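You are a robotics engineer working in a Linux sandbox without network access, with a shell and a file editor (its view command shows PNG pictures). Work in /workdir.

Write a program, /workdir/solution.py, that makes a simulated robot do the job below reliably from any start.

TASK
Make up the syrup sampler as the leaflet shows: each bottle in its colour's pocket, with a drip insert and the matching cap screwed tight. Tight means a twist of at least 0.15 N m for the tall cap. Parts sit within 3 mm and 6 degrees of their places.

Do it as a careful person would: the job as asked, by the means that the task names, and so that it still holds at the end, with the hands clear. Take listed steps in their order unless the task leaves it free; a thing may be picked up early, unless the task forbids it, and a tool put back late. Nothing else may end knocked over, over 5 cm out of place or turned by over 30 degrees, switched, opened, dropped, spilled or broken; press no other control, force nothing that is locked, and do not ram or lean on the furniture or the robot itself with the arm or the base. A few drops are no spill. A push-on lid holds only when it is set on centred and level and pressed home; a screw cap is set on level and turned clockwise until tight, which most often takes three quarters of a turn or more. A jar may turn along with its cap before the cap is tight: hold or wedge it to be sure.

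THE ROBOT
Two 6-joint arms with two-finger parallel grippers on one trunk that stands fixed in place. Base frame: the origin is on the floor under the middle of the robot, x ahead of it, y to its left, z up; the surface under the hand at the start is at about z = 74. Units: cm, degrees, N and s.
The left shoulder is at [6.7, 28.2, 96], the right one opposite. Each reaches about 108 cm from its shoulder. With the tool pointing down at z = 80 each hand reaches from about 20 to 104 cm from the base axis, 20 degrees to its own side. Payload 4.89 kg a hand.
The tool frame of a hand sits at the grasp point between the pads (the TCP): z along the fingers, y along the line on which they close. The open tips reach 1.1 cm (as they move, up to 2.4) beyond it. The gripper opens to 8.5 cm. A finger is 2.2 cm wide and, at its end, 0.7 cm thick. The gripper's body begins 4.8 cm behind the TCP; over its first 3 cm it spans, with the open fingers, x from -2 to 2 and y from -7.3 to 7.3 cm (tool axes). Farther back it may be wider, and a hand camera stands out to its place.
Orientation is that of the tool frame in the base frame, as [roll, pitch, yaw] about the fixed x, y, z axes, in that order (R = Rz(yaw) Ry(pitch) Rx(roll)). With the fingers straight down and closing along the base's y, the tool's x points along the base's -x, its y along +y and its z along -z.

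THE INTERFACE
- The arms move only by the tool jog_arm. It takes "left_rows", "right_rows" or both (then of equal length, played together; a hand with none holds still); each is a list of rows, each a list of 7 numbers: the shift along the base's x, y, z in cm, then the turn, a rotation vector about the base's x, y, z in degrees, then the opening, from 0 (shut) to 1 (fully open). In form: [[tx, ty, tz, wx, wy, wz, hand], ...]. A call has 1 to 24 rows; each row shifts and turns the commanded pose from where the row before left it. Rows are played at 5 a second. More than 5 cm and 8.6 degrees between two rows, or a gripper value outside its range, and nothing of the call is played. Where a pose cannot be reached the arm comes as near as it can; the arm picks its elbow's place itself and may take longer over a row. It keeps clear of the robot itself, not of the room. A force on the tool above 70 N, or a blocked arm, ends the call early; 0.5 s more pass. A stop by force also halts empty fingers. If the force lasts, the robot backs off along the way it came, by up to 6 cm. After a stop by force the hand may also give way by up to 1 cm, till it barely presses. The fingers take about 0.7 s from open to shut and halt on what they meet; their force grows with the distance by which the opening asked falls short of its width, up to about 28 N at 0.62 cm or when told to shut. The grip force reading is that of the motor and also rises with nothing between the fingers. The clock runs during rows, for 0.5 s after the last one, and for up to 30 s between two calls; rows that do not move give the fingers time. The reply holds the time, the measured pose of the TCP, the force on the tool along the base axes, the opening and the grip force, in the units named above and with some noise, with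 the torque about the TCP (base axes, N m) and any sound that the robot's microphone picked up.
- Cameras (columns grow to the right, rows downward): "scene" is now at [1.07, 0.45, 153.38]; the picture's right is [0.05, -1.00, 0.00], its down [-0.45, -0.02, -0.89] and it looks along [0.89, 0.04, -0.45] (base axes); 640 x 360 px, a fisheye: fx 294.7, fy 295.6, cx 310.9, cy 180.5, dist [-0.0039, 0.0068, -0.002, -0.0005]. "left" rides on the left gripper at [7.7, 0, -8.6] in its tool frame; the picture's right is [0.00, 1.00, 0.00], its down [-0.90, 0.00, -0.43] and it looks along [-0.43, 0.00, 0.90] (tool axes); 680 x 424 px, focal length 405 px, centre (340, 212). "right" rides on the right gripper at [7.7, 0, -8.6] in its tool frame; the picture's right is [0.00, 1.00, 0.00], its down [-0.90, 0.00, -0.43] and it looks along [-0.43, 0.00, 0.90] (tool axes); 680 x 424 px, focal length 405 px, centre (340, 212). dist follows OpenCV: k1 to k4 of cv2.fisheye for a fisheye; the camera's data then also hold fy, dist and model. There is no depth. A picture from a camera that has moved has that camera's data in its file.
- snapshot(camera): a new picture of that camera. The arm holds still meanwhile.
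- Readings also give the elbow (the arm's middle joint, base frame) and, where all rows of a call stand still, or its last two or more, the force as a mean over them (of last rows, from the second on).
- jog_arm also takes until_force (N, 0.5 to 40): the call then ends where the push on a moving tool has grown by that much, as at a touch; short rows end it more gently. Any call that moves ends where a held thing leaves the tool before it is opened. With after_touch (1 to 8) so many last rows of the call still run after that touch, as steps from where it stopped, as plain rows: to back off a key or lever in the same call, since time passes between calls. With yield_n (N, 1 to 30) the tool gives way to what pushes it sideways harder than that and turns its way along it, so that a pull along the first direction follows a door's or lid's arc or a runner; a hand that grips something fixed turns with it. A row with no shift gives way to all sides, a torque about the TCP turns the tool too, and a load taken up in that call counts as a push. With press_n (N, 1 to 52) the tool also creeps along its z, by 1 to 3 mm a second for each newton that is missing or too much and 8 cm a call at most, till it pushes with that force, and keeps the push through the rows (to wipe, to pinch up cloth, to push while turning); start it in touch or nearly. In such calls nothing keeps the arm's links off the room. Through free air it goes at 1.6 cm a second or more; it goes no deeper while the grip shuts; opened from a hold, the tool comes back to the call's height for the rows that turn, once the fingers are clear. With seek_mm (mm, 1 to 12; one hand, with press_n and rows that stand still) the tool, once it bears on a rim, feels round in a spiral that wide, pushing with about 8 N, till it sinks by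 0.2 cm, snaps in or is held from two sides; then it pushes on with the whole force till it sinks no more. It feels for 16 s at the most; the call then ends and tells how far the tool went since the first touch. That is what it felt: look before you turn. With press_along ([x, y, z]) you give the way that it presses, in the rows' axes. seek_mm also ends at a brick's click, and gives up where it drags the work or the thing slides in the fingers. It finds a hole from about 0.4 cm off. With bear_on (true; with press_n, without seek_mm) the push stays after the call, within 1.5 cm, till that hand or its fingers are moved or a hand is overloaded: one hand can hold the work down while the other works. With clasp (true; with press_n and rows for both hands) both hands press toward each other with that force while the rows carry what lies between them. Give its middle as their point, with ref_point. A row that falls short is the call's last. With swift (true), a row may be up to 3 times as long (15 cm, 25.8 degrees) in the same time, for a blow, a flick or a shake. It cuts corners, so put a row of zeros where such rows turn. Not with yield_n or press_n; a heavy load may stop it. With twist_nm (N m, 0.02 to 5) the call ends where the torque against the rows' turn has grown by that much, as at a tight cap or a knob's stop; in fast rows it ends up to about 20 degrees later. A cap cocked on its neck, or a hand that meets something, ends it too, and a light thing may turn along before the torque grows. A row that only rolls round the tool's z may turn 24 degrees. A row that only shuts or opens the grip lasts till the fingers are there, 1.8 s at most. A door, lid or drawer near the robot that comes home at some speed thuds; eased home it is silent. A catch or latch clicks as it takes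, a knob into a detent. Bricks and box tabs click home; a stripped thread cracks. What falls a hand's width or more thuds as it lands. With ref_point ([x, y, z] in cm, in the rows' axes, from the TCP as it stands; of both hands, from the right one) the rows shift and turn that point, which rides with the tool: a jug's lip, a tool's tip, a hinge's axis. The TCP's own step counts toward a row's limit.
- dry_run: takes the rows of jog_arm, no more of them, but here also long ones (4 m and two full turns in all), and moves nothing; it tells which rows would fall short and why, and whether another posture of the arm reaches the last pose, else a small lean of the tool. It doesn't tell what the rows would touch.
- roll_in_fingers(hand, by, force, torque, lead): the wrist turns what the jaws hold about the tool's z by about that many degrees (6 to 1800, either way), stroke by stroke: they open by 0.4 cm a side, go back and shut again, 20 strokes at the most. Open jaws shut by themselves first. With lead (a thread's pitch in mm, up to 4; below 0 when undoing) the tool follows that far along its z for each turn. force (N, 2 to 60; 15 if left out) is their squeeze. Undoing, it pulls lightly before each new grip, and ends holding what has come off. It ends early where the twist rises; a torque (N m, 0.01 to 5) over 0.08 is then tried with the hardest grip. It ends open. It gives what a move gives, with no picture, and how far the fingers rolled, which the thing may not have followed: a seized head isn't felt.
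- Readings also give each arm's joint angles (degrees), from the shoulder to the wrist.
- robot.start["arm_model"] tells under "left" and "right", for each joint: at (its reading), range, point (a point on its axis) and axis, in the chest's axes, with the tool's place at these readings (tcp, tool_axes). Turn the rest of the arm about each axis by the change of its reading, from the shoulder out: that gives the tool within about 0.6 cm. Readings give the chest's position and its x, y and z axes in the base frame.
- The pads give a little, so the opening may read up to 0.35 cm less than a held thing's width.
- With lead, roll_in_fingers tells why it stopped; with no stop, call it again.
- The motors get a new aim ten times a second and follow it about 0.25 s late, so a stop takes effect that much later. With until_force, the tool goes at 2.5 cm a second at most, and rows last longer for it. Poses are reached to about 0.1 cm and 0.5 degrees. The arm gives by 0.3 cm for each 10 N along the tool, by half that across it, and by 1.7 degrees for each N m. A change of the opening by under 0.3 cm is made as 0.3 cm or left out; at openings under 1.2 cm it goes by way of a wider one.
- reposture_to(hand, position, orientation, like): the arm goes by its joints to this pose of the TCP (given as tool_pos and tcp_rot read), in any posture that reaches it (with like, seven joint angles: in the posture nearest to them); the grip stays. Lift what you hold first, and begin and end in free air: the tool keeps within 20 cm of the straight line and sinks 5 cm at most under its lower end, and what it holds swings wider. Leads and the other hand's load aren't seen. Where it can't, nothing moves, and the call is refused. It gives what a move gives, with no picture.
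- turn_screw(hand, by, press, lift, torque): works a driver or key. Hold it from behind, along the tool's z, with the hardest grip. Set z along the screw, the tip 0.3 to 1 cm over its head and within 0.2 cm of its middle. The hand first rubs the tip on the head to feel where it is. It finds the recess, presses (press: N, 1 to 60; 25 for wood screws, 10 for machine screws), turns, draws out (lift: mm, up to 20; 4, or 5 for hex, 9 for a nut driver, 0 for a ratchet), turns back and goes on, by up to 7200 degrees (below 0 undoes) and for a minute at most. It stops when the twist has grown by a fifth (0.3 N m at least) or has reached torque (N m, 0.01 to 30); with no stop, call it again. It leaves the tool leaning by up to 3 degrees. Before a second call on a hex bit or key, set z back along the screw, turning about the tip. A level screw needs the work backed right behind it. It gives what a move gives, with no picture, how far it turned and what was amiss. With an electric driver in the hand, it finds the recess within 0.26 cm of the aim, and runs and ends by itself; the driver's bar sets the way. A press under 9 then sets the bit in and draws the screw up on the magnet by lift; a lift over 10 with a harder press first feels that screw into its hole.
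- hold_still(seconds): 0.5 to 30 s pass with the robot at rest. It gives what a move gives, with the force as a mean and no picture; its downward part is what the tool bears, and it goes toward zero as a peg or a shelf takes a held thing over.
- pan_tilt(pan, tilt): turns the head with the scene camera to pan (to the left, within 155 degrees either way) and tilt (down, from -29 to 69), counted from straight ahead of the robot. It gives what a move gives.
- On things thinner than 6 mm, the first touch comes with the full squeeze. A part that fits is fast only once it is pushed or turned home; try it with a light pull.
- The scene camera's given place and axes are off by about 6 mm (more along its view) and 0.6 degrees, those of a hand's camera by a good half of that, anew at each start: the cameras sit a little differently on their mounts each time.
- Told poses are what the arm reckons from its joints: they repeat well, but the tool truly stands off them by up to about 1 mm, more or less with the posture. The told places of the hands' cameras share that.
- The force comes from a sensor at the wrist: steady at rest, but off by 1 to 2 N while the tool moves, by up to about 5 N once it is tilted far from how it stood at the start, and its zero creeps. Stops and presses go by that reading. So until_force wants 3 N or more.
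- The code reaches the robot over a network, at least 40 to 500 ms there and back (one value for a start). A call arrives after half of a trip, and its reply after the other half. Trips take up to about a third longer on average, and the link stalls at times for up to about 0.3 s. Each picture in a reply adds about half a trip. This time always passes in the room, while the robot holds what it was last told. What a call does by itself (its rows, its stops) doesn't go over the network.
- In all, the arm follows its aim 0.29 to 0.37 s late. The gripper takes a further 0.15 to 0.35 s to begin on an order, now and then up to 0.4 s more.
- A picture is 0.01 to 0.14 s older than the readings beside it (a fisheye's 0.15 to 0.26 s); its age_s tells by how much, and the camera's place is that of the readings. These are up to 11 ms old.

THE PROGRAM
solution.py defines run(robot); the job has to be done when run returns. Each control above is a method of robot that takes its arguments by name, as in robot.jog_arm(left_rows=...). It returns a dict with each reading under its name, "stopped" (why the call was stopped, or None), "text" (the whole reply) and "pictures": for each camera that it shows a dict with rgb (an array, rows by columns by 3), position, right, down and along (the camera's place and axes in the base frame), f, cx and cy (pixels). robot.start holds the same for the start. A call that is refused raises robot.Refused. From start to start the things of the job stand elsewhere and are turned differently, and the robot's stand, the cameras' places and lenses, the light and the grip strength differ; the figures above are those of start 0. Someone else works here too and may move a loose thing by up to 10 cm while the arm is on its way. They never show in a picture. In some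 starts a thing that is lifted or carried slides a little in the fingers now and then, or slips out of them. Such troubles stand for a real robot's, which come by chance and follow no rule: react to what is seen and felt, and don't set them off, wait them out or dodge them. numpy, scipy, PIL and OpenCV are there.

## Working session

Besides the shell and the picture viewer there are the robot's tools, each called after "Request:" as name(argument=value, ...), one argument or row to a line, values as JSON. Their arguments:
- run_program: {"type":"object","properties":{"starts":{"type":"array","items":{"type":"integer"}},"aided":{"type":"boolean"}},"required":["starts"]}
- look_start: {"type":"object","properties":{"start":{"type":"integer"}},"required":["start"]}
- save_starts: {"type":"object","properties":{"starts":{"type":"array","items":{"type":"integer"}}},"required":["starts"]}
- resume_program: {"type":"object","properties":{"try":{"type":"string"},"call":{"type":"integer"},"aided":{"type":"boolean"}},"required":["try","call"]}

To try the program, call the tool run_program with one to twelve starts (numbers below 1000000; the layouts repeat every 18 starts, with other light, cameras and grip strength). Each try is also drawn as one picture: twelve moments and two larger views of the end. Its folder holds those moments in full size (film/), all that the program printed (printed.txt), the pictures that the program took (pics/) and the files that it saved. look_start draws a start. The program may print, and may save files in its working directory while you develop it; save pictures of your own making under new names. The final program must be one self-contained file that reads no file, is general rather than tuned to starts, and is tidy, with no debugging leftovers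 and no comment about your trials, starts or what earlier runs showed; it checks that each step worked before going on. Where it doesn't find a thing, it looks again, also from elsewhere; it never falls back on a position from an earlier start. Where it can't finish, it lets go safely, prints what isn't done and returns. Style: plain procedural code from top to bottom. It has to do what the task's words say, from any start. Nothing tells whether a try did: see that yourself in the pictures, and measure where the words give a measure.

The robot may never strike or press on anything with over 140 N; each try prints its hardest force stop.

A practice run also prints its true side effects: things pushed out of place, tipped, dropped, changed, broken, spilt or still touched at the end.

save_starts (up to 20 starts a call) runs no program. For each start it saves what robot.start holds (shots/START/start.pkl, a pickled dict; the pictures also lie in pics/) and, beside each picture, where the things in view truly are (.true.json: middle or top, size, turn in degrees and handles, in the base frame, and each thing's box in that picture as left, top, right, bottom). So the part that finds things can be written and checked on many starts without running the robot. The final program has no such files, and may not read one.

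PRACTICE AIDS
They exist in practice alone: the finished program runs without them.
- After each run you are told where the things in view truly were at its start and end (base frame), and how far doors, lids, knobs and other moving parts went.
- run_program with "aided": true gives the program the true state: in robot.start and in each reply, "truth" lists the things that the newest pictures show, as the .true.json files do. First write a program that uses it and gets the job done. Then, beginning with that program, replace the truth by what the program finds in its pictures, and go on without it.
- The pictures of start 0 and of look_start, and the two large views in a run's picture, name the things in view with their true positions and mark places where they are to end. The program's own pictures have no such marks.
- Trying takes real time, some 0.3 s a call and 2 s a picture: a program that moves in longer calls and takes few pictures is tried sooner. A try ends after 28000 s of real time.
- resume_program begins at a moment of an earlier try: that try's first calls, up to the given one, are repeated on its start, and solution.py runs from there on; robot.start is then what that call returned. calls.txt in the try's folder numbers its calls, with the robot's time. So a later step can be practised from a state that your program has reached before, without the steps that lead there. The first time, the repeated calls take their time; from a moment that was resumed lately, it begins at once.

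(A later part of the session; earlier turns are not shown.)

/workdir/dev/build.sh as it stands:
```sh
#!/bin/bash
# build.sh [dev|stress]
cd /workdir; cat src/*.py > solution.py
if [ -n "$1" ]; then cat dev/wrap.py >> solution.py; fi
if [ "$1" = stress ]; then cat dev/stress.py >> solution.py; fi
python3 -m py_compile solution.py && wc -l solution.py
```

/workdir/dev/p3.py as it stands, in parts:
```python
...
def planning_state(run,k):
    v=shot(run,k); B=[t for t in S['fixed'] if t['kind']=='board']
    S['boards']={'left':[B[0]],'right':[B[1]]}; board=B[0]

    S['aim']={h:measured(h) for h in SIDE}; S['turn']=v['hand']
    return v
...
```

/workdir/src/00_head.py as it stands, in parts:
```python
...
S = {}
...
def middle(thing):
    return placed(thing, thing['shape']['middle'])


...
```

```bash
cd /workdir && cat src/60_handle.py; cat dev/wrap.py dev/stress.py dev/ed.py
```

```text
# ---------------------------------------------------------------- picking up and putting down

def creep(hand, p, R, slow, force=4):
    """Go over a pose and down to it, slowly for the last stretch, and stop at a touch. Gives how far above it the tool ended."""
    S['aim'][hand] = start = measured(hand)
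    over, near = (np.r_[p[:2], start[0][2]], R), (p + min(slow, start[0][2] - p[2]) * UP, R)
    follow(hand, path(hand, start, over, 0.5) + path(hand, over, near, 0.5) + path(hand, near, (p, R), 0.15), until_force=force)
    return reading(hand, 'tool_pos')[2] - p[2]


def headroom(part, p, R):
    """How far the hand has to rise from a grasp of a part to be clear of it."""
    return max(2.5, placed(part, part['shape']['corners'])[:, 2].max() + 1.2 - (p + 2.4 * R[:, 2])[2])


def inspect(hand, part):
    """Look at a loose part from close by. Gives it with its true pose."""
    centre = middle(part)
    views = look_around(hand, centre, 11.5 if part['kind'] == 'bottle' else 6.5, (-50, 50))
    alike = [thing for thing in refresh_parts(views, centre, 7)
             if thing['kind'] == part['kind'] and np.linalg.norm(middle(thing) - centre) < 3]
    if not alike:
        S['loose'] = [thing for thing in S['loose'] if thing is not part]
        raise Setback(f"the {part['kind']} is not where it was")
    return min(alike, key=lambda thing: np.linalg.norm(middle(thing) - centre))


def take_hold(hand, held, colour):
    S['held'][hand] = dict(held, colour=colour, gripped=dict(p=held['p'], R=held['R']))


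def pick(part, grasp):
    """Take a thing with a planned grasp and lift it a little."""
    hand, p, R = grasp['hand'], grasp['p'], grasp['R']
    travel(hand, p + headroom(part, p, R) * UP, R, grasp['opening'])
    view, again, hiding = snap(hand), dict(part), standing(part)
    fit([again], [view], [0.2, 0.2, 1e-3, 1e-3, 1e-3, 2], hiding)
    shift = middle(again) - middle(part)
    if support(again, [view], hiding) < 0.3 or np.linalg.norm(shift) > 0.45:
        raise Setback(f"the {part['kind']} is no longer where it was")
    S['failed'].append((middle(part), R))
    if creep(hand, p + shift / 2, R, 0.6, 6) > 0.35:
        raise Setback('the fingers met something on their way down')
    set_fingers(hand, 0)
    width = float(reading(hand, 'opening'))
    held = next((held for held in [grasp['held']] + holds(part['kind']) if -0.35 < width - held['width'] < 0.3), None)
    if not held or held is not grasp['held'] and part['kind'] != 'bottle':
        set_fingers(hand, max(grasp['opening'], width + 0.6))
        raise Setback(f"the fingers didn't close on the {part['kind']}")
    if held is not grasp['held']:
        held = dict(held, p=grasp['held']['p'], R=axes_along(grasp['held']['R'][:, 2], ACROSS) @ turn(UP, held['roll']))
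    if part is S['caddy']:
        held, S['caddy'] = dict(held, R=R.T @ part['R']), None
    take_hold(hand, held, part['colour'])
    S['loose'] = [thing for thing in S['loose'] if thing is not part]
    if rise(hand, 2.5, 0.5):
        raise Setback(f"the {part['kind']} didn't come free")
    if abs(reading(hand, 'opening') - width) > 0.15:
        creep(hand, p, R, 2.5, 3)
        let_go(hand)
        raise Setback(f"the {part['kind']} slides in the fingers")
    S['failed'].pop()


def verify_hold(hand):
    """Look at the part in the fingers, against another background if need be."""
    for _ in range(3):
        if check_held(hand, snap(hand)):
            return
        p, R = S['aim'][hand]
        travel(hand, *lifted(hand, (p, tool_axes(hand, p, R[:, 2], 0.5 * roll_of(hand, p, R))), p[2] + 4))
    raise Setback('the part in the fingers is not to be made out')


def let_go(hand):
    """Open the fingers a little and draw the hand up and clear. Gives the part as it was let go."""
    held, S['held'][hand] = S['held'][hand], None
    part = in_world(held, *measured(hand))
    set_fingers(hand, held['width'] + 1.3)
    rise(hand, headroom(part, *S['aim'][hand]), 0.8)
    return part


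def land(hand, foot, axes):
    """Carry the held thing to a place on the table and set it down there."""
    p, R = pose_for(S['held'][hand], foot, axes)
    travel(hand, p + 2 * UP, R)
    check_held(hand, snap(hand))
    amended = pose_for(S['held'][hand], foot, axes)
    if angle_between(amended[1][:, 2], R[:, 2]) > 12:
        raise Setback('the part has turned in the fingers')
    if creep(hand, amended[0] - 0.15 * UP, amended[1], 0.9, 3) > 0.9:
        S['keep_out'].append(make_thing('cap', foot, np.eye(3)))
        raise Setback('something is in the way where the part was to go')
    return let_go(hand)


def put_down(hand):
    """Put the held part where it can best be taken again."""
    held, others = S['held'][hand], scene()
    users, chosen = users_of(held), None
    tilts = PUT_DOWN[held['kind']] if abs(held['R'][1, 2]) < 0.5 else ()
    options = ((relays, landing) for relays in range(3) for tilt in tilts
               for landing in islice(landings(hand, held, tilt, users, S['aim'][hand][0], others), 4))
    for relays, landing in options:
        chosen = chosen or landing
        if plan(landing['part'], users, relays, others):
            chosen = landing
            break
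    if not chosen:
        part = set_down_as_held(hand)
    else:
        part = land(hand, chosen['part']['p'], axes_along(chosen['part']['R'][:, 2], chosen['R'][:, 1]))
    S['loose'].append(dict(part, merit=0))


def set_down_as_held(hand):
    """Lower whatever the hand holds onto a free place, just as it is held, and let go."""
    (p, R), length = S['aim'][hand], S['held'][hand]['shape']['corners'][:, 2].max()
    for spot in free_spots([hand], p, scene())[:1]:
        p = np.r_[spot[:2], TABLE + 11 + length]
        R = tool_axes(hand, p, -UP, 0)
        travel(hand, p, R)
    creep(hand, np.r_[p[:2], TABLE + 2], R, length + 1, 3)
    return let_go(hand)


def put_caddy_down(hand):
    """Set the held caddy down at the best place that the hand can take it to."""
    held, others = S['held'][hand], scene()
    here = in_world(held, *S['aim'][hand])
    here.update(p=np.r_[here['p'][:2], TABLE], R=axes_along(UP, here['R'][:, 1]))
    for place in caddy_places(here, others) + [here]:
        axes = axes_along(UP, place['R'][:, 1] * np.sign(held['R'][1, 1]))
        p, R = pose_for(held, place['p'], axes)
        if place is here or reachable(hand, p, R) and tightness(hand, p, R, held['width'] + 1.3, held, others) < np.inf:
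            break
    land(hand, place['p'], axes)
    S['caddy'] = place
    check_caddy(hand)


def draw_caddy_near():
    """Move the empty caddy if the hands can't reach all of its pockets where it stands."""
    def worst(caddy):
        return max(pocket_stretch(hand, caddy).max() for hand in SIDE)

    if worst(S['caddy']) < 79.8 or S['caddy moves'] > 3:
        return False
    places = caddy_places(S['caddy'], scene(S['caddy']))
    if not places or worst(places[0]) > worst(S['caddy']) - 0.5:
        return False
    S['caddy moves'] += 1
    hand = min(SIDE, key=lambda hand: max(0, stretch(hand, S['caddy']['p']) - 76) + (hand != S['turn']))
    take_turn(hand)
    refresh_parts(check_caddy(hand), S['caddy']['p'], 20)
    found = grasps(hand, S['caddy'], scene(S['caddy']), lambda held: slant_of(held) / 10 if slant_of(held) < 35 else np.inf)
    if found:
        pick(S['caddy'], found[0])
        put_caddy_down(hand)
    return bool(found)


# ---------------------------------------------------------------- assembling

def seat_of(kind, pocket):
    """Where the foot of a part is set on."""
    if kind == 'bottle':
        return placed(S['caddy'], POCKETS[pocket])
    return S['seated']['bottle', pocket]['p'] + SEAT[kind] * UP


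def track_bottle(pocket, views):
    """Refit a bottle in its pocket. False if it isn't there."""
    old = S['seated']['bottle', pocket]
    bottle, hiding = dict(old), standing(old)
    fit([bottle], views, [0.3, 0.3, 0.1, 1e-3, 1e-3, 2], hiding)
    if support(bottle, views, hiding) < 0.3 or np.linalg.norm(bottle['p'] - old['p']) > 0.6:
        return False
    shift = (bottle['p'] - old['p']) * [1, 1, 0]
    for (_, index), thing in S['seated'].items():
        thing['p'] = thing['p'] + shift * (index == pocket)
    return True


def way_in(hand, pocket):
    """The axes in which the held part best goes into its place, and the tool's pose above that."""
    held, options = S['held'][hand], []
    foot = seat_of(held['kind'], pocket)
    neighbours = scene(*[thing for (_, index), thing in S['seated'].items() if index == pocket])
    wanted = -165 if held['kind'] == 'cap' else 100 * np.sign(roll_of(hand, *S['aim'][hand]))
    for yaw in range(0, 360, 180 if held['kind'] == 'bottle' else 15):
        axes = axes_along(UP, S['caddy']['R'] @ turn(UP, yaw)[:, 1])
        high, low = (pose_for(held, at, axes) for at in (np.r_[foot[:2], HOVER], foot))
        if reachable(hand, *high) and reachable(hand, *low) and clearance(hand, *high, 5, scene()) > 1:
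            room = clearance(hand, *low, held['width'] + 1.3, neighbours)
            cost = abs(roll_of(hand, *low) - wanted) / 100 + strain(hand, *high) + 5 * max(0, 0.8 - room)
            options.append((cost, axes, high))
    if not options:
        raise Setback(f"the {held['kind']} can not be brought over its pocket")
    return min(options, key=lambda option: option[0])[1:]


def hover(hand, pocket):
    """Bring the held part over its pocket and measure both. Gives the axes in which it is to go in."""
    kind, views = S['held'][hand]['kind'], []
    axes, (p, R) = way_in(hand, pocket)
    roll = roll_of(hand, p, R)
    opposite = tool_axes(hand, p, R[:, 2], np.clip(roll - 180 * np.sign(roll), -168, 168))
    for frame in (opposite, R):
        if frame is R or clearance(hand, p, frame, 5, scene(), S['held'][hand]) > 1:
            travel(hand, p, frame)
            follow(hand, [(p, frame)] * 2)
            views.append(snap(hand))
    if not check_held(hand, views[-1]) or not ready(S['held'][hand], LEEWAY[kind]):
        raise Setback(f'the {kind} does not sit right in the fingers')
    if S['held'][hand]['colour'] != (None if kind == 'insert' else S['colours'][pocket]):
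        raise Setback(f'the {kind} is of another colour')
    for view in views:
        view['free'] = view['free'] * uncovered(view, in_world(S['held'][hand], view['p'], view['R']))
    if not track_caddy(views):
        raise Setback('the caddy is not where it was')
    if kind != 'bottle' and not track_bottle(pocket, views):
        raise Setback('the bottle is not to be seen in its pocket')
    if kind == 'cap' and merit(S['seated']['insert', pocket], views, standing()) < 0.5:
        S['pending'] = 'insert', pocket
        del S['seated']['insert', pocket]
        raise Setback('the insert is not to be seen in its bottle')
    across = S['caddy']['R'][:, 1]
    return axes_along(UP, across * np.sign(across @ axes[:, 1])) if kind == 'bottle' else axes


def feel_in(hand):
    """Feel round on a rim till the held part sinks in."""
    rows = {hand + '_rows': [[0, 0, 0, 0, 0, 0, S['grip'][hand]]] * 3}
    S['reply'] = S['robot'].jog_arm(**rows, press_n=8, seek_mm=5, press_along=[0, 0, -1])
    S['aim'][hand] = measured(hand)
    follow(hand, [S['aim'][hand]] * 2)


def set_in(hand, pocket):
    """Lower the held part into its place, with a new look and aim whenever it stays on the rim."""
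    kind = S['held'][hand]['kind']
    for _ in range(4):
        axes = hover(hand, pocket)
        p, R = pose_for(S['held'][hand], seat_of(kind, pocket) - 0.12 * UP, axes)
        if 0.35 < creep(hand, p, R, ENTRY[kind] + 0.8) < ENTRY[kind] + 0.6:
            if kind == 'bottle':
                creep(hand, p, R, ENTRY[kind], 12)
            else:
                feel_in(hand)
        if reading(hand, 'tool_pos')[2] - p[2] < 0.45:
            return
        rise(hand, 3)
    raise Setback(f'the {kind} does not go in')


def twist(hand, poses=()):
    """Play poses, hold still, and give the torque with which the cap resists being turned clockwise."""
    follow(hand, [*poses, *[poses[-1] if poses else S['aim'][hand]] * 3])
    return reading(hand, 'wrist_torque')[2]


def screw_poses(hand, centre, angle, step):
    """Poses that turn the tool clockwise about the upright through a centre, and sink with the thread."""
    p, R = S['aim'][hand]
    angles = np.linspace(0, angle, int(np.ceil(abs(angle) / step)) + 1)[1:]
    return [(centre + turn(UP, -a) @ (p - centre) - PITCH * a / 360 * UP, turn(UP, -a) @ R) for a in angles]


def regrip(hand, centre):
    """Let go of a cap on its neck, roll back, and take it again squarely. Gives the twist that the empty hand reads."""
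    set_fingers(hand, CAP_WIDTH + 0.9)
    S['aim'][hand] = start = measured(hand)
    p = np.r_[centre[:2], start[0][2]]
    square, back = ((p, tool_axes(hand, p, -UP, roll)) for roll in (roll_of(hand, *start), -165))
    glide(hand, path(hand, start, square, 1) + path(hand, square, back, 1))
    idle = twist(hand)
    set_fingers(hand, 0)
    if abs(reading(hand, 'opening') - CAP_WIDTH) > 0.35:
        raise Setback("the fingers didn't close on the cap again")
    return idle


def screw_on(hand, pocket):
    """Turn the cap that is held on its neck till it is tight, note the twist that it took, and let go."""
    cap, S['held'][hand] = in_world(S['held'][hand], *S['aim'][hand]), None
    centre, idle, turned, reached = middle(cap), None, 0, 0
    try:
        while True:
            start = roll_of(hand, *S['aim'][hand])
            stopped = follow(hand, screw_poses(hand, centre, max(120 - start, 8), 8), twist_nm=0.1)
            for _ in range(15 if stopped and idle is not None else 0):
                reached = twist(hand, screw_poses(hand, centre, 3, 3)) - idle
                if reached > TIGHT:
                    break
            turned += max(30, roll_of(hand, *S['aim'][hand]) - start)
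            if reached > TIGHT_ENOUGH or turned > MOST_TURN:
                break
            centre = seat_of('cap', pocket)
            idle = regrip(hand, centre)
        S['twists'][pocket] = reached
    finally:
        set_fingers(hand, CAP_WIDTH + 1.3)
        rise(hand, 3.5, 0.8)


def grip_cap(hand, cap):
    """Take hold of a cap that sits on its neck."""
    held = min(holds('cap'), key=lambda held: slant_of(held) + held['cost'])
    p = middle(cap) + middle(held)[2] * UP
    R = tool_axes(hand, p, -UP, -165)
    travel(hand, p + 3.5 * UP, R, CAP_WIDTH + 1.3)
    if creep(hand, p, R, 0.6, 6) > 0.35:
        raise Setback('the fingers met something on their way down')
    set_fingers(hand, 0)
    take_hold(hand, held, cap['colour'])


def unscrew(hand):
    """Undo the held cap and lift it off."""
    S['reply'] = S['robot'].roll_in_fingers(hand=hand, by=-MOST_TURN, force=30, lead=-10 * PITCH)
    S['aim'][hand] = measured(hand)
    set_fingers(hand, 0)
    rise(hand, 3, 0.3)


def examine(hand, kind, pocket):
    """See from two sides how a part sits in its place. Gives it, and how far it is off."""
    sunk, roll = (kind == 'cap') * THREAD * UP, roll_of(hand, *S['aim'][hand])
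    top = seat_of(kind, pocket) - sunk + SHAPES[kind]['corners'][:, 2].max() * UP
    views = look_around(hand, top, 7, (roll, roll - 150 * np.sign(roll)))
    colour = None if kind == 'insert' else S['colours'][pocket]
    if not track_caddy(views, [make_thing(kind, seat_of(kind, pocket), S['caddy']['R'], colour)]):
        raise Setback('the caddy is not where it was')
    due = make_thing(kind, seat_of(kind, pocket) - sunk, S['caddy']['R'], colour)
    trials = [dict(due, p=due['p'] + lift * UP) for lift in (0, 0.6)]
    for part in trials:
        fit([part], views, [0.3, 0.3, 0.3, 4, 4, 2], standing(), reaches=(0.5, 0.5, 0.3, 0.3, 0.15, 0.15, 0.08))
        part['merit'] = support(part, views, standing())
    part = max(trials, key=lambda part: part['merit'])
    if part['merit'] < 0.55:
        raise Setback(f'the {kind} is not to be seen in its place')
    return part, part['p'] - due['p'] + (part['R'] - due['R']) @ part['shape']['middle']


def confirm(hand, kind, pocket):
    """Count a part as done if it sits in its place, a cap only if it is tight as well. Else see to it."""
    for attempt in range(3):
        part, off = examine(hand, kind, pocket)
        square = np.linalg.norm(off[:2]) < 0.3 and angle_between(part['R'][:, 2], UP) < 5.5
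        tight = kind != 'cap' or S['twists'].get(pocket, 0) > TIGHT_ENOUGH
        if square and abs(off[2]) < 0.3 and (tight or attempt == 2):
            foot = seat_of(kind, pocket) + off * [1, 1, 0] * (kind == 'bottle') - (kind == 'cap') * THREAD * UP
            S['seated'][kind, pocket] = make_thing(kind, foot, S['caddy']['R'], part['colour'])
            return
        if kind != 'cap':
            S['loose'].append(part)
            break
        grip_cap(hand, part)
        if not square or pocket in S['twists'] and off[2] > 0.3:
            S['twists'].pop(pocket, None)
            unscrew(hand)
            break
        screw_on(hand, pocket)
    raise Setback(f'the {kind} is not seated')




# ================================================================ development wrapper
import pickle as _pk, time as _tm, traceback as _tb, sys as _sys
np.set_printoptions(precision=2, suppress=True, linewidth=220, legacy='1.25')
_D = dict(n=0, pics=0, truth=[], log=None, depth=0, hook=None)


def _log(*a):
    print(f"{_D['n']:4d} p{_D['pics']:<3d} {S.get('reply', {}).get('time_s', 0):6.1f} " + '  ' * _D['depth'], *a, file=_D['log'], flush=True)


def _err(t):
    key = {'caddy': 'caddy', 'bottle': ' bottle', 'cap': 'tall cap', 'insert': 'insert'}[t['kind']]
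    c = [u for u in _D['truth'] if key in u['name']]
    if not c:
        return ''
    u = min(c, key=lambda u: np.linalg.norm(middle(t) - u['centre']))
    return f" [err {middle(t) - u['centre']} tilt {u['tilt']}{' ' + u['name'][7:10] if t['kind'] == 'bottle' else ''}]"


def _th(t):
    return t and f"{t['kind']}/{t['colour']} {middle(t)} tilt {angle_between(t['R'][:, 2], UP):.0f} m{t.get('merit', 0):.2f}{_err(t)}"


def _state():
    strip = lambda t: {k: (np.copy(v) if k in 'pR' else v) for k, v in t.items() if k not in ('shape', 'views')} if t else t
    return dict(white=dict(S['white']), blur=dict(S['blur']), mount=dict(S['mount']), colours=S['colours'], caddy=strip(S['caddy']),
                fixed=[strip(t) for t in S['fixed']], loose=[strip(t) for t in S['loose']], seated={k: strip(t) for k, t in S['seated'].items()},
                held={k: strip(t) for k, t in S['held'].items()}, reply={k: v for k, v in S['reply'].items() if k not in ('pictures', 'text')},
                stack=[f.name for f in _tb.extract_stack() if not f.name.startswith(('_', '<'))])


class _Robot:
    def __init__(self, robot):
        self.robot, self.start, self.Refused = robot, robot.start, robot.Refused
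        self.rec = None if _D.get('out') else open('rec.pkl', 'wb')
        self.keep('start', {}, robot.start)

    def keep(self, name, kw, r):
        if self.rec:
            r = dict(r, pictures={h: {k: v for k, v in q.items() if k != 'rgb'} for h, q in r.get('pictures', {}).items()})
            _pk.dump((name, kw, r, _state() if name == 'snapshot' else None), self.rec)
            self.rec.flush()

    def __getattr__(self, name):
        def _call(**kw):
            _D['n'] += 1
            try:
                r = getattr(self.robot, name)(**kw)
            except self.Refused as e:
                _log('REFUSED', name, e)
                self.keep('refused', kw, dict(text=str(e)))
                raise
            self.keep(name, kw, r)
            if name == 'snapshot':
                _D['pics'] += 1
                _D['truth'] = r.get('truth') or []
            else:
                extra = [l[:160] for l in r['text'].split('\n') if l and not l.startswith(('left_', 'right_', 'chest', 'head', 'time_s', 'left joints', 'right joints', 'truth'))]
                h = S['turn']
                if (extra and name == 'jog_arm') or r['stopped'] or _D.get('verbose'):
                    _log('.', {k: v for k, v in kw.items() if 'rows' not in k}, r[h + '_tool_pos'], 'roll', r[h + '_joint angles'][-1], 'F', r[h + '_ft_force'], 'T', r[h + '_wrist_torque'], 'o', r[h + '_opening'], extra)
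            return r
        return _call


def _trace(name, before=None, after=None, verbose=False):
    f = globals()[name]

    def _g(*a, **k):
        if before:
            _log(name, before(*a, **k))
            _D['depth'] += 1
        _D['verbose'] = _D.get('verbose', 0) + verbose
        t0 = _tm.process_time()
        try:
            r = f(*a, **k)
        except Setback as e:
            if not getattr(e, 'told', 0):
                e.told = 1
                _log('SETBACK', e, '@', '>'.join(x.name for x in _tb.extract_tb(e.__traceback__) if not x.name.startswith('_')))
            raise
        finally:
            _D['depth'] -= bool(before)
            _D['verbose'] -= verbose
        if after:
            _log(name, '->', after(r, *a, **k), f'({_tm.process_time() - t0:.1f}s)')
        return r
    globals()[name] = _g


_w = lambda h: in_world(S['held'][h], *measured(h))
_hd = lambda h: f"p {S['held'][h]['p']} axis {S['held'][h]['R'][:, 2]} {S['held'][h]['colour']} o {reading(h, 'opening')}{_err(_w(h))}"
_trace('advance')
_trace('recover', lambda: '')
_trace('search', lambda k: k)
_trace('clear_way', lambda k: _th(k))
_trace('calibrate', None, lambda r, h: f"{h} mount {S['mount'][h][0] - CAMERA_AT} {_th(S['caddy'])} leaflet {S['leaflet'] and (S['leaflet']['p'], S['leaflet']['R'][:, 0])}")
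_trace('read_pockets', None, lambda r, v: (S['colours'], S['caddy']['R'][:, 0], [u['yaw'] for u in _D['truth'] if 'caddy' in u['name']]))
_trace('survey_board', None, lambda r, h: f"{S['boards'][h][0]['p']} rings {len(S['boards'][h]) - 1}" + ''.join('\n' + ' ' * 24 + _th(t) for t in S['loose'] if h == 'right' or 1))
_trace('check_caddy', None, lambda r, h: _th(S['caddy']))
_trace('inspect', None, lambda r, h, p: f"{_th(r)} was {middle(p)}; loose {len(S['loose'])}")
_trace('pick', lambda p, g: f"{p['kind']} {g['hand']} cost {g['cost']:.1f} slant {slant_of(g['held']):.0f} lean {angle_between(g['R'][:, 2], -UP):.0f} roll {roll_of(g['hand'], g['p'], g['R']):.0f} open {g['opening']:.1f}", lambda r, p, g: _hd(g['hand']))
_trace('check_held', None, lambda r, h, v: f"{r} {_hd(h)} sup {support(in_world(S['held'][h], v['p'], v['R']), [v]):.2f}")
_trace('creep', None, lambda r, h, *a: f"{r:.2f} F {reading(h, 'ft_force')}")
_trace('land', lambda h, f, a: f'{f} tilt {angle_between(a[:, 2], UP):.0f}')
_trace('set_in', lambda h, i: f'{i} {S["colours"][i]}')
_trace('hover', None, lambda r, h, i: f"roll {roll_of(h, *S['aim'][h]):.0f} {_th(S['seated'].get(('bottle', i)) or S['caddy'])}")
_trace('screw_on', lambda h, i: i, lambda r, h, i: f"{S['twists'][i]:.2f}", True)
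_trace('confirm', None, lambda *a: '')
_trace('examine', None, lambda r, h, k, i: f'{_th(r[0])} off {r[1]}')
_trace('feel_in', None, lambda r, h: S['reply']['text'][-1:], True)
_trace('unscrew', lambda h: '', None, True)
_trace('set_down_as_held', lambda h: '')
_run = run


def run(robot):
    _D.update(n=0, pics=0, depth=0, log=open('log.txt', 'w') if not _D.get('out') else _D['out'])
    try:
        _run(_Robot(robot))
    except BaseException:
        _log(_tb.format_exc())
        raise
    _log('END missing', missing())


# ================================================================ stress: drops, forced redo
_rng = np.random.default_rng()
_follow, _examine, _screw_on = follow, examine, screw_on
_D.update(drops=0, caps=0, screws=0)
_DROP = dict(bottle=0.10, insert=0.25, cap=0.25)


def follow(hand, poses, **stops):
    held = S['held'][hand]
    names = [f.name for f in _tb.extract_stack()]
    if held and 'hover' in names and 'travel' in names and len(poses) > 11 and _D['drops'] < 3 and _rng.random() < _DROP[held['kind']]:
        _D['drops'] += 1
        k = int(_rng.integers(1, len(poses) - 3))
        _follow(hand, poses[:k])
        S['held'][hand] = None
        S['grip'][hand] = (held['width'] + 0.8) / 8.45
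        _follow(hand, poses[k:k + 2])
        _log('DROP', held['kind'], measured(hand)[0], k, len(poses))
        S['grip'][hand] = 0.0
        _follow(hand, [S['aim'][hand]] * 2)
        raise Setback('the part was dropped')
    return _follow(hand, poses, **stops)


def examine(hand, kind, pocket):
    part, off = _examine(hand, kind, pocket)
    if kind == 'cap' and _REDO:
        _D['caps'] += 1
        if _D['caps'] == 1:
            _log('FORCE unscrew')
            off = off + [0.5, 0, 0]
        if _D['caps'] == 3:
            _log('FORCE retighten')
            S['twists'][pocket] = 0.1
    return part, off


_REDO = True
import glob
def sub(n,a,b):
    f=glob.glob(f'/workdir/src/{n}_*.py')[0] if n.isdigit() else n
    s=open(f).read(); assert s.count(a)==1,(f,a,s.count(a)); open(f,'w').write(s.replace(a,b))
```

```bash
cd /workdir && ls runs | tail -15; cat dev/p3.py dev/lg.sh; W=200 dev/lg.sh 017_start138 1 2000 'DROP|SETBACK|clear_way|END' | head -30
```

```text
016_start124
016_start125
016_start127
016_start129
016_start135
017_start138
017_start139
017_start140
017_start141
017_start142
017_start143
017_start144
017_start146
017_start147
017_start148
exec(open('/workdir/dev/rec.py').read())
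def planning_state(run,k):
    v=shot(run,k); B=[t for t in S['fixed'] if t['kind']=='board']
    S['boards']={'left':[B[0]],'right':[B[1]]}; board=B[0]

    S['aim']={h:measured(h) for h in SIDE}; S['turn']=v['hand']
    return v
if __name__=='__main__' and len(sys.argv)>3:
  v=planning_state(sys.argv[1],int(sys.argv[2]))
  for t in S['loose']:
    if t['kind']!=sys.argv[3]: continue
    print(t['colour'],middle(t),'axis',t['R'][:,2],'x',t['R'][:,0],'stretch',[round(stretch(h,middle(t)),1) for h in SIDE])
    for h in SIDE:
        for nm,ch in [('any',lambda held:0)]+[(tilt,lambda held,tilt=tilt:landing_cost(held,tilt)) for tilt in PUT_DOWN[t['kind']]]:
            print(' ',h,nm,[(round(g['cost'],1),round(slant_of(g['held'])),g['held']['width'],round(angle_between(g['R'][:,2],-UP))) for g in grasps(h,t,scene(t),ch,3)])
    for r in range(4):
        t0=time.time(); print(' relays',r,bool(plan(t,users_of(t),r,scene(t))),round(time.time()-t0,1))
#!/bin/bash
# lg.sh run from to [pattern]
awk -v a=$2 -v b=$3 '$1>=a && $1<=b' /workdir/runs/$1*/log.txt | grep -E "${4:-.}" | sed -E 's/\([0-9.]+s\)//; s/ +/ /g; s/\[ /[/g; s/ \]/]/g; s/\/None//; s/ m0.00//; s/ None//; s/\[.stopped in row ([0-9]+) \([a-z]+ hand\): (.{0,30}).*/ STOP\1 \2/; s/axis //; s/check_held -> /held /; s/until_force/uf/' | cut -c1-${W:-170}
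 266 p80 683.7 DROP insert [78.54 1.23 90.72] 14 25
 267 p80 685.5 SETBACK the part was dropped @ hover>travel>glide>follow
 327 p100 825.0 DROP insert [75.09 5.69 90.76] 11 25
 328 p100 827.0 SETBACK the part was dropped @ hover>travel>glide>follow
 357 p111 892.7 DROP insert [72.22 1.11 90.68] 14 20
 358 p111 894.6 SETBACK the part was dropped @ hover>travel>glide>follow
 375 p118 934.1 SETBACK the insert is not to be seen in its place @ examine
 425 p138 1047.8 clear_way insert [72.13 2.34 75.04] tilt 63 m0.68 [err [0.13 -0.16 0.04] tilt 61]
 433 p140 1077.7 SETBACK the insert can not be grasped where it is @ clear_way
 447 p145 1112.6 clear_way insert [72.08 2.49 75.04] tilt 61 m0.71 [err [0.08 -0.01 0.04] tilt 61]
 451 p147 1126.3 SETBACK the insert can not be grasped where it is @ clear_way
 465 p152 1161.3 clear_way insert [72.07 2.49 75.04] tilt 61 m0.72 [err [0.07 -0.01 0.04] tilt 61]
 470 p154 1176.7 SETBACK the insert can not be grasped where it is @ clear_way
 483 p159 1210.7 clear_way insert [72.06 2.49 75.04] tilt 61 m0.70 [err [0.06 -0.01 0.04] tilt 61]
 487 p161 1224.9 SETBACK the insert can not be grasped where it is @ clear_way
 501 p166 1260.1 clear_way insert [72.06 2.48 75.04] tilt 61 m0.71 [err [0.06 -0.02 0.04] tilt 61]
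 506 p168 1275.6 SETBACK the insert can not be grasped where it is @ clear_way
 520 p173 1310.7 clear_way insert [72.08 2.48 75.04] tilt 61 m0.70 [err [0.08 -0.02 0.04] tilt 61]
 525 p175 1326.5 SETBACK the insert can not be grasped where it is @ clear_way
 540 p180 1363.3 clear_way insert [72.09 2.49 75.04] tilt 61 m0.71 [err [0.09 -0.01 0.04] tilt 61]
 544 p182 1378.1 SETBACK the insert can not be grasped where it is @ clear_way
 557 p187 1412.3 clear_way insert [72.08 2.48 75.04] tilt 62 m0.70 [err [0.08 -0.02 0.04] tilt 61]
 561 p189 1427.8 SETBACK the insert can not be grasped where it is @ clear_way
 575 p194 1463.3 clear_way insert [72.07 2.47 75.04] tilt 61 m0.72 [err [0.07 -0.03 0.04] tilt 61]
 579 p196 1477.3 SETBACK the insert can not be grasped where it is @ clear_way
 592 p201 1510.7 clear_way insert [72.09 2.49 75.04] tilt 61 m0.72 [err [0.09 -0.01 0.04] tilt 61]
 597 p203 1526.0 SETBACK the insert can not be grasped where it is @ clear_way
 610 p208 1560.1 clear_way insert [72.09 2.49 75.04] tilt 61 m0.70 [err [0.09 -0.01 0.04] tilt 61]
 615 p210 1575.8 SETBACK the insert can not be grasped where it is @ clear_way
 629 p215 1610.9 clear_way insert [72.08 2.5 75.04] tilt 61 m0.71 [err [0.08 0. 0.04] tilt 61]
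```

```bash
cd /workdir && cat dev/t11.py dev/y1.py dev/rec.py dev/v1.py dev/sum.py dev/final.py
```

```text
exec(open('/workdir/dev/rec.py').read())
def surveys(run):
    ks=[k for k in shots(run) if 'survey_board' in stack(run,k)]
    for h in SIDE:
        kk=[k for k in ks if records(run)[2][k-1][1][1]['camera']==h][-4:]
        if kk:
            V=[shot(run,k) for k in kk]; shot(run,kk[-1]+1); yield h,V
for d in sorted(glob.glob('/workdir/runs/'+sys.argv[1]+'*'))[int(sys.argv[2])::2]:
    run=d.split('/')[-1]; line=f'{run[4:]} L{int(run.split("start")[1])%18}'
    for h,V in surveys(run):
        B=S['fixed']+[S['caddy']]; bd=[t for t in B if t['kind']=='board'][h=='right']; t0=time.process_time()
        F=find_parts(V,bd['p'],30,B)
        T={(u['name'],tuple(u['centre'])):u for v in V for u in v['truth'] if kind_of(u) in (('bottle',) if h=='left' else ('cap','insert'))}
        line+=f' | {h[0]} {len(F)}/{len(T)} {time.process_time()-t0:.0f}s min '+' '.join(f"{min([f['merit'] for f in F if f['kind']==k],default=0):.2f}" for k in (('bottle',) if h=='left' else ('cap','insert')))
        A=[u for v in V for u in v['truth']]
        for u in T.values():
            if not any(f['kind']==kind_of(u) and np.linalg.norm(middle(f)-u['centre'])<.6 and abs(tl(f)-u['tilt'])<12 for f in F): line+=f" MISS {u['name'][-8:]} {u['centre']} t{u['tilt']}"
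        for f in F:
            if np.linalg.norm(compare(f,A)[1])>.6: line+=f" FALSE {f['kind']} {middle(f)} {f['merit']:.2f}"
        if h=='left':
            line+=f" cup {len(find_cups(V,bd['p']+[30,0,0]))} {len(find_cups(V,bd['p']+[-5,22,0]))}"
    print(line,flush=True)
exec(open('/workdir/dev/rec.py').read())
# astray finder on the wide looks of recover
for a in sys.argv[1:]:
    run,kind,lo,hi=a.split(':')
    ks=[k for k in shots(run) if int(lo)<=k<=int(hi) and stack(run,k)[-4] in('recover','search') and stack(run,k)[-3]=='look_around']
    for k in ks[::3]:
        V=[shot(run,j) for j in (k,k+1,k+2)]; shot(run,k+3); c=np.mean([v['p'] for v in V],0)*[1,1,0]+TABLE*UP; t0=time.process_time()
        have=[t['colour'] for t in list(S['seated'].values())+S['loose'] if t['kind']==kind]
        for colour in ([c for c in HUES if c not in have] if kind=='cap' else [None]):
            f=find_astray(kind,colour,V,c,20,standing()); u=f and nearest_true(dict(truth=[u for v in V for u in v['truth']]),f)
            print(run,k,len(have),colour,f and (middle(f),round(tl(f)),round(f['merit'],2),f['colour']),u and (middle(f)-u['centre'],u['tilt']),f'{time.process_time()-t0:.0f}s',flush=True)
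    records.cache_clear()
exec(open('/workdir/dev/off.py').read())
import functools
np.set_printoptions(precision=2,suppress=True,linewidth=200,legacy='1.25')
@functools.lru_cache(None)
def records(run):
    d=glob.glob(f'/workdir/runs/{run}*')[0]; R=[]
    with open(d+'/rec.pkl','rb') as f:
        try:
            while 1: R.append(pickle.load(f))
        except (EOFError,pickle.UnpicklingError): pass
    P=sorted((f for f in glob.glob(d+'/pics/*.png') if not f.split('/')[-1].startswith('000')),key=lambda f:int(f.split('/')[-1].split('_')[0]))
    return d,R,[(i,r) for i,r in enumerate(R) if r[0]=='snapshot'],P
def shots(run): return range(1,len(records(run)[2])+1)
def stack(run,k): return records(run)[2][k-1][1][3]['stack']
def state(run,k): return records(run)[2][k-1][1][3]
def shot(run,k,load_state=True):
    """k-th snapshot (1-based, = p number in the log after it); sets S as it was."""
    d,R,N,P=records(run); i,(name,kw,r,st)=N[k-1]; h=kw['camera']
    f=lambda t:t and dict(t,shape=SHAPES[t['kind']],views=None)
    if load_state:
        S.update(white=dict(st['white']),blur=dict(st['blur']),mount=dict(st['mount']),colours=st['colours'],caddy=f(st['caddy']),fixed=[f(t) for t in st['fixed']],loose=[f(t) for t in st['loose']],
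             seated={a:f(t) for a,t in st['seated'].items()},held={a:f(t) for a,t in st['held'].items()},keep_out=[],failed=[])
    S['reply']=st['reply']
    q=dict(r['pictures'][h],rgb=cv2.imread(P[k-1])[...,::-1]); o=float(reading(h,'opening'))
    v=make_view(h,q,*measured(h),o); v.update(truth=r.get('truth') or [],opening=o,call=i,stack=st['stack']); return v
def nearest_true(v,t):
    key={'caddy':'caddy','bottle':' bottle','cap':'tall cap','insert':'insert'}[t['kind']]
    c=[u for u in v['truth'] if key in u['name']]
    return min(c,key=lambda u:np.linalg.norm(middle(t)-u['centre'])) if c else None
exec(open('/workdir/dev/rec.py').read())
# v1.py run:pic ... ; montage with the model drawn
T=[]
for a in sys.argv[1:]:
    run,k=a.split(':'); v=shot(run,int(k)); T.append(cv2.resize(draw(v,S['loose'] if 'loose' in S else [],1),None,fx=.68,fy=.68,interpolation=cv2.INTER_AREA))
mont(T,3,'/workdir/tmp/a.png')
import sys,glob,re
for d in sorted(glob.glob('/workdir/runs/'+sys.argv[1]+'*')):
    L=open(d+'/log.txt').read().split('\n'); s=int(d.split('start')[1]); out=[]
    for l in L:
        w=l.split()
        if len(w)<4: continue
        if w[3]=='pick' and w[4]!='->': out.append(' '+w[4][:3].replace('bot','B').replace('ins','I').replace('cap','C').replace('cad','K')+(f"{w[9]}/{w[11]}" if w[9]!='0' or w[11]!='0' else ''))
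        elif w[3]=='land': out.append('L'+w[-1])
        elif w[3]=='hover': out.append('h')
        elif w[3]=='feel_in': out.append('f')
        elif w[3]=='screw_on' and w[4]=='->': out.append('t'+w[5][2:])
        elif w[3]=='confirm': out.append('+')
        elif w[3]=='SETBACK': out.append(f"![{w[0]} {' '.join(w[5:w.index('@')])[:28]}]")
        elif w[3] in ('DROP','FORCE','search','clear_way','unscrew','set_down_as_held','REFUSED','Traceback'): out.append(f'<{w[0]} {w[3]}>')
        elif w[3]=='END': out.append(' END '+' '.join(w[5:])[:40])
    print(s,f'L{s%18}',''.join(out)[:900])
exec(open('/workdir/dev/rec.py').read())
for d in sorted(glob.glob('/workdir/runs/'+sys.argv[1]+'*')):
    run=d.split('/')[-1]; T={}
    for name,kw,r,st in records(run)[1]:
        for u in (r.get('truth') or []) if name=='snapshot' else []:
            if 'caddy' in u['name'] or u['name'].endswith(' bottle'): T[u['name']]=u
    c=T['sampler caddy']; x=turn(UP,c['yaw'])[:,0]
    print(run,c['yaw'],[round(float((np.array(T[f'square {k} bottle']['centre'])-c['centre'])@x),1) for k in HUES])
    records.cache_clear()
```

```bash
cd /workdir && dev/build.sh && python3 dev/p3.py 017_start138 146 insert; python3 dev/v1.py 017_start138:143 017_start138:146 017_start138:147; cat > /tmp/q.py <<'E'
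exec(open('/workdir/dev/p3.py').read().split("if __name__")[0])
v=planning_state('017_start138',146)
for t in S['loose']:
    if t['kind']=='insert': print((middle(t)-S['caddy']['p'])@S['caddy']['R'], t['R'][:,2]@S['caddy']['R'])
print(S['caddy']['p'],S['caddy']['R'][:,0],list(S['seated']))
E
python3 /tmp/q.py
```

```text
1821 solution.py
None [72.08  2.49 75.04] axis [ 0.02 -0.88  0.48] x [ 0.01 -0.48 -0.88] stretch [65.9, 68.6]
  left any []
  left 62 []
  right any []
  right 62 []
 relays 0 False 0.2
 relays 1 False 1.3
 relays 2 False 1.2
 relays 3 False 1.3
[-6.37  4.28  1.04] [-0.7   0.53  0.48]
[71.5  10.15 74.  ] [-0.62  0.79 -0.  ] [('bottle', 4), ('bottle', 1), ('bottle', 3), ('bottle', 0), ('bottle', 2), ('insert', 4), ('insert', 0), ('insert', 3), ('insert', 1)]
```

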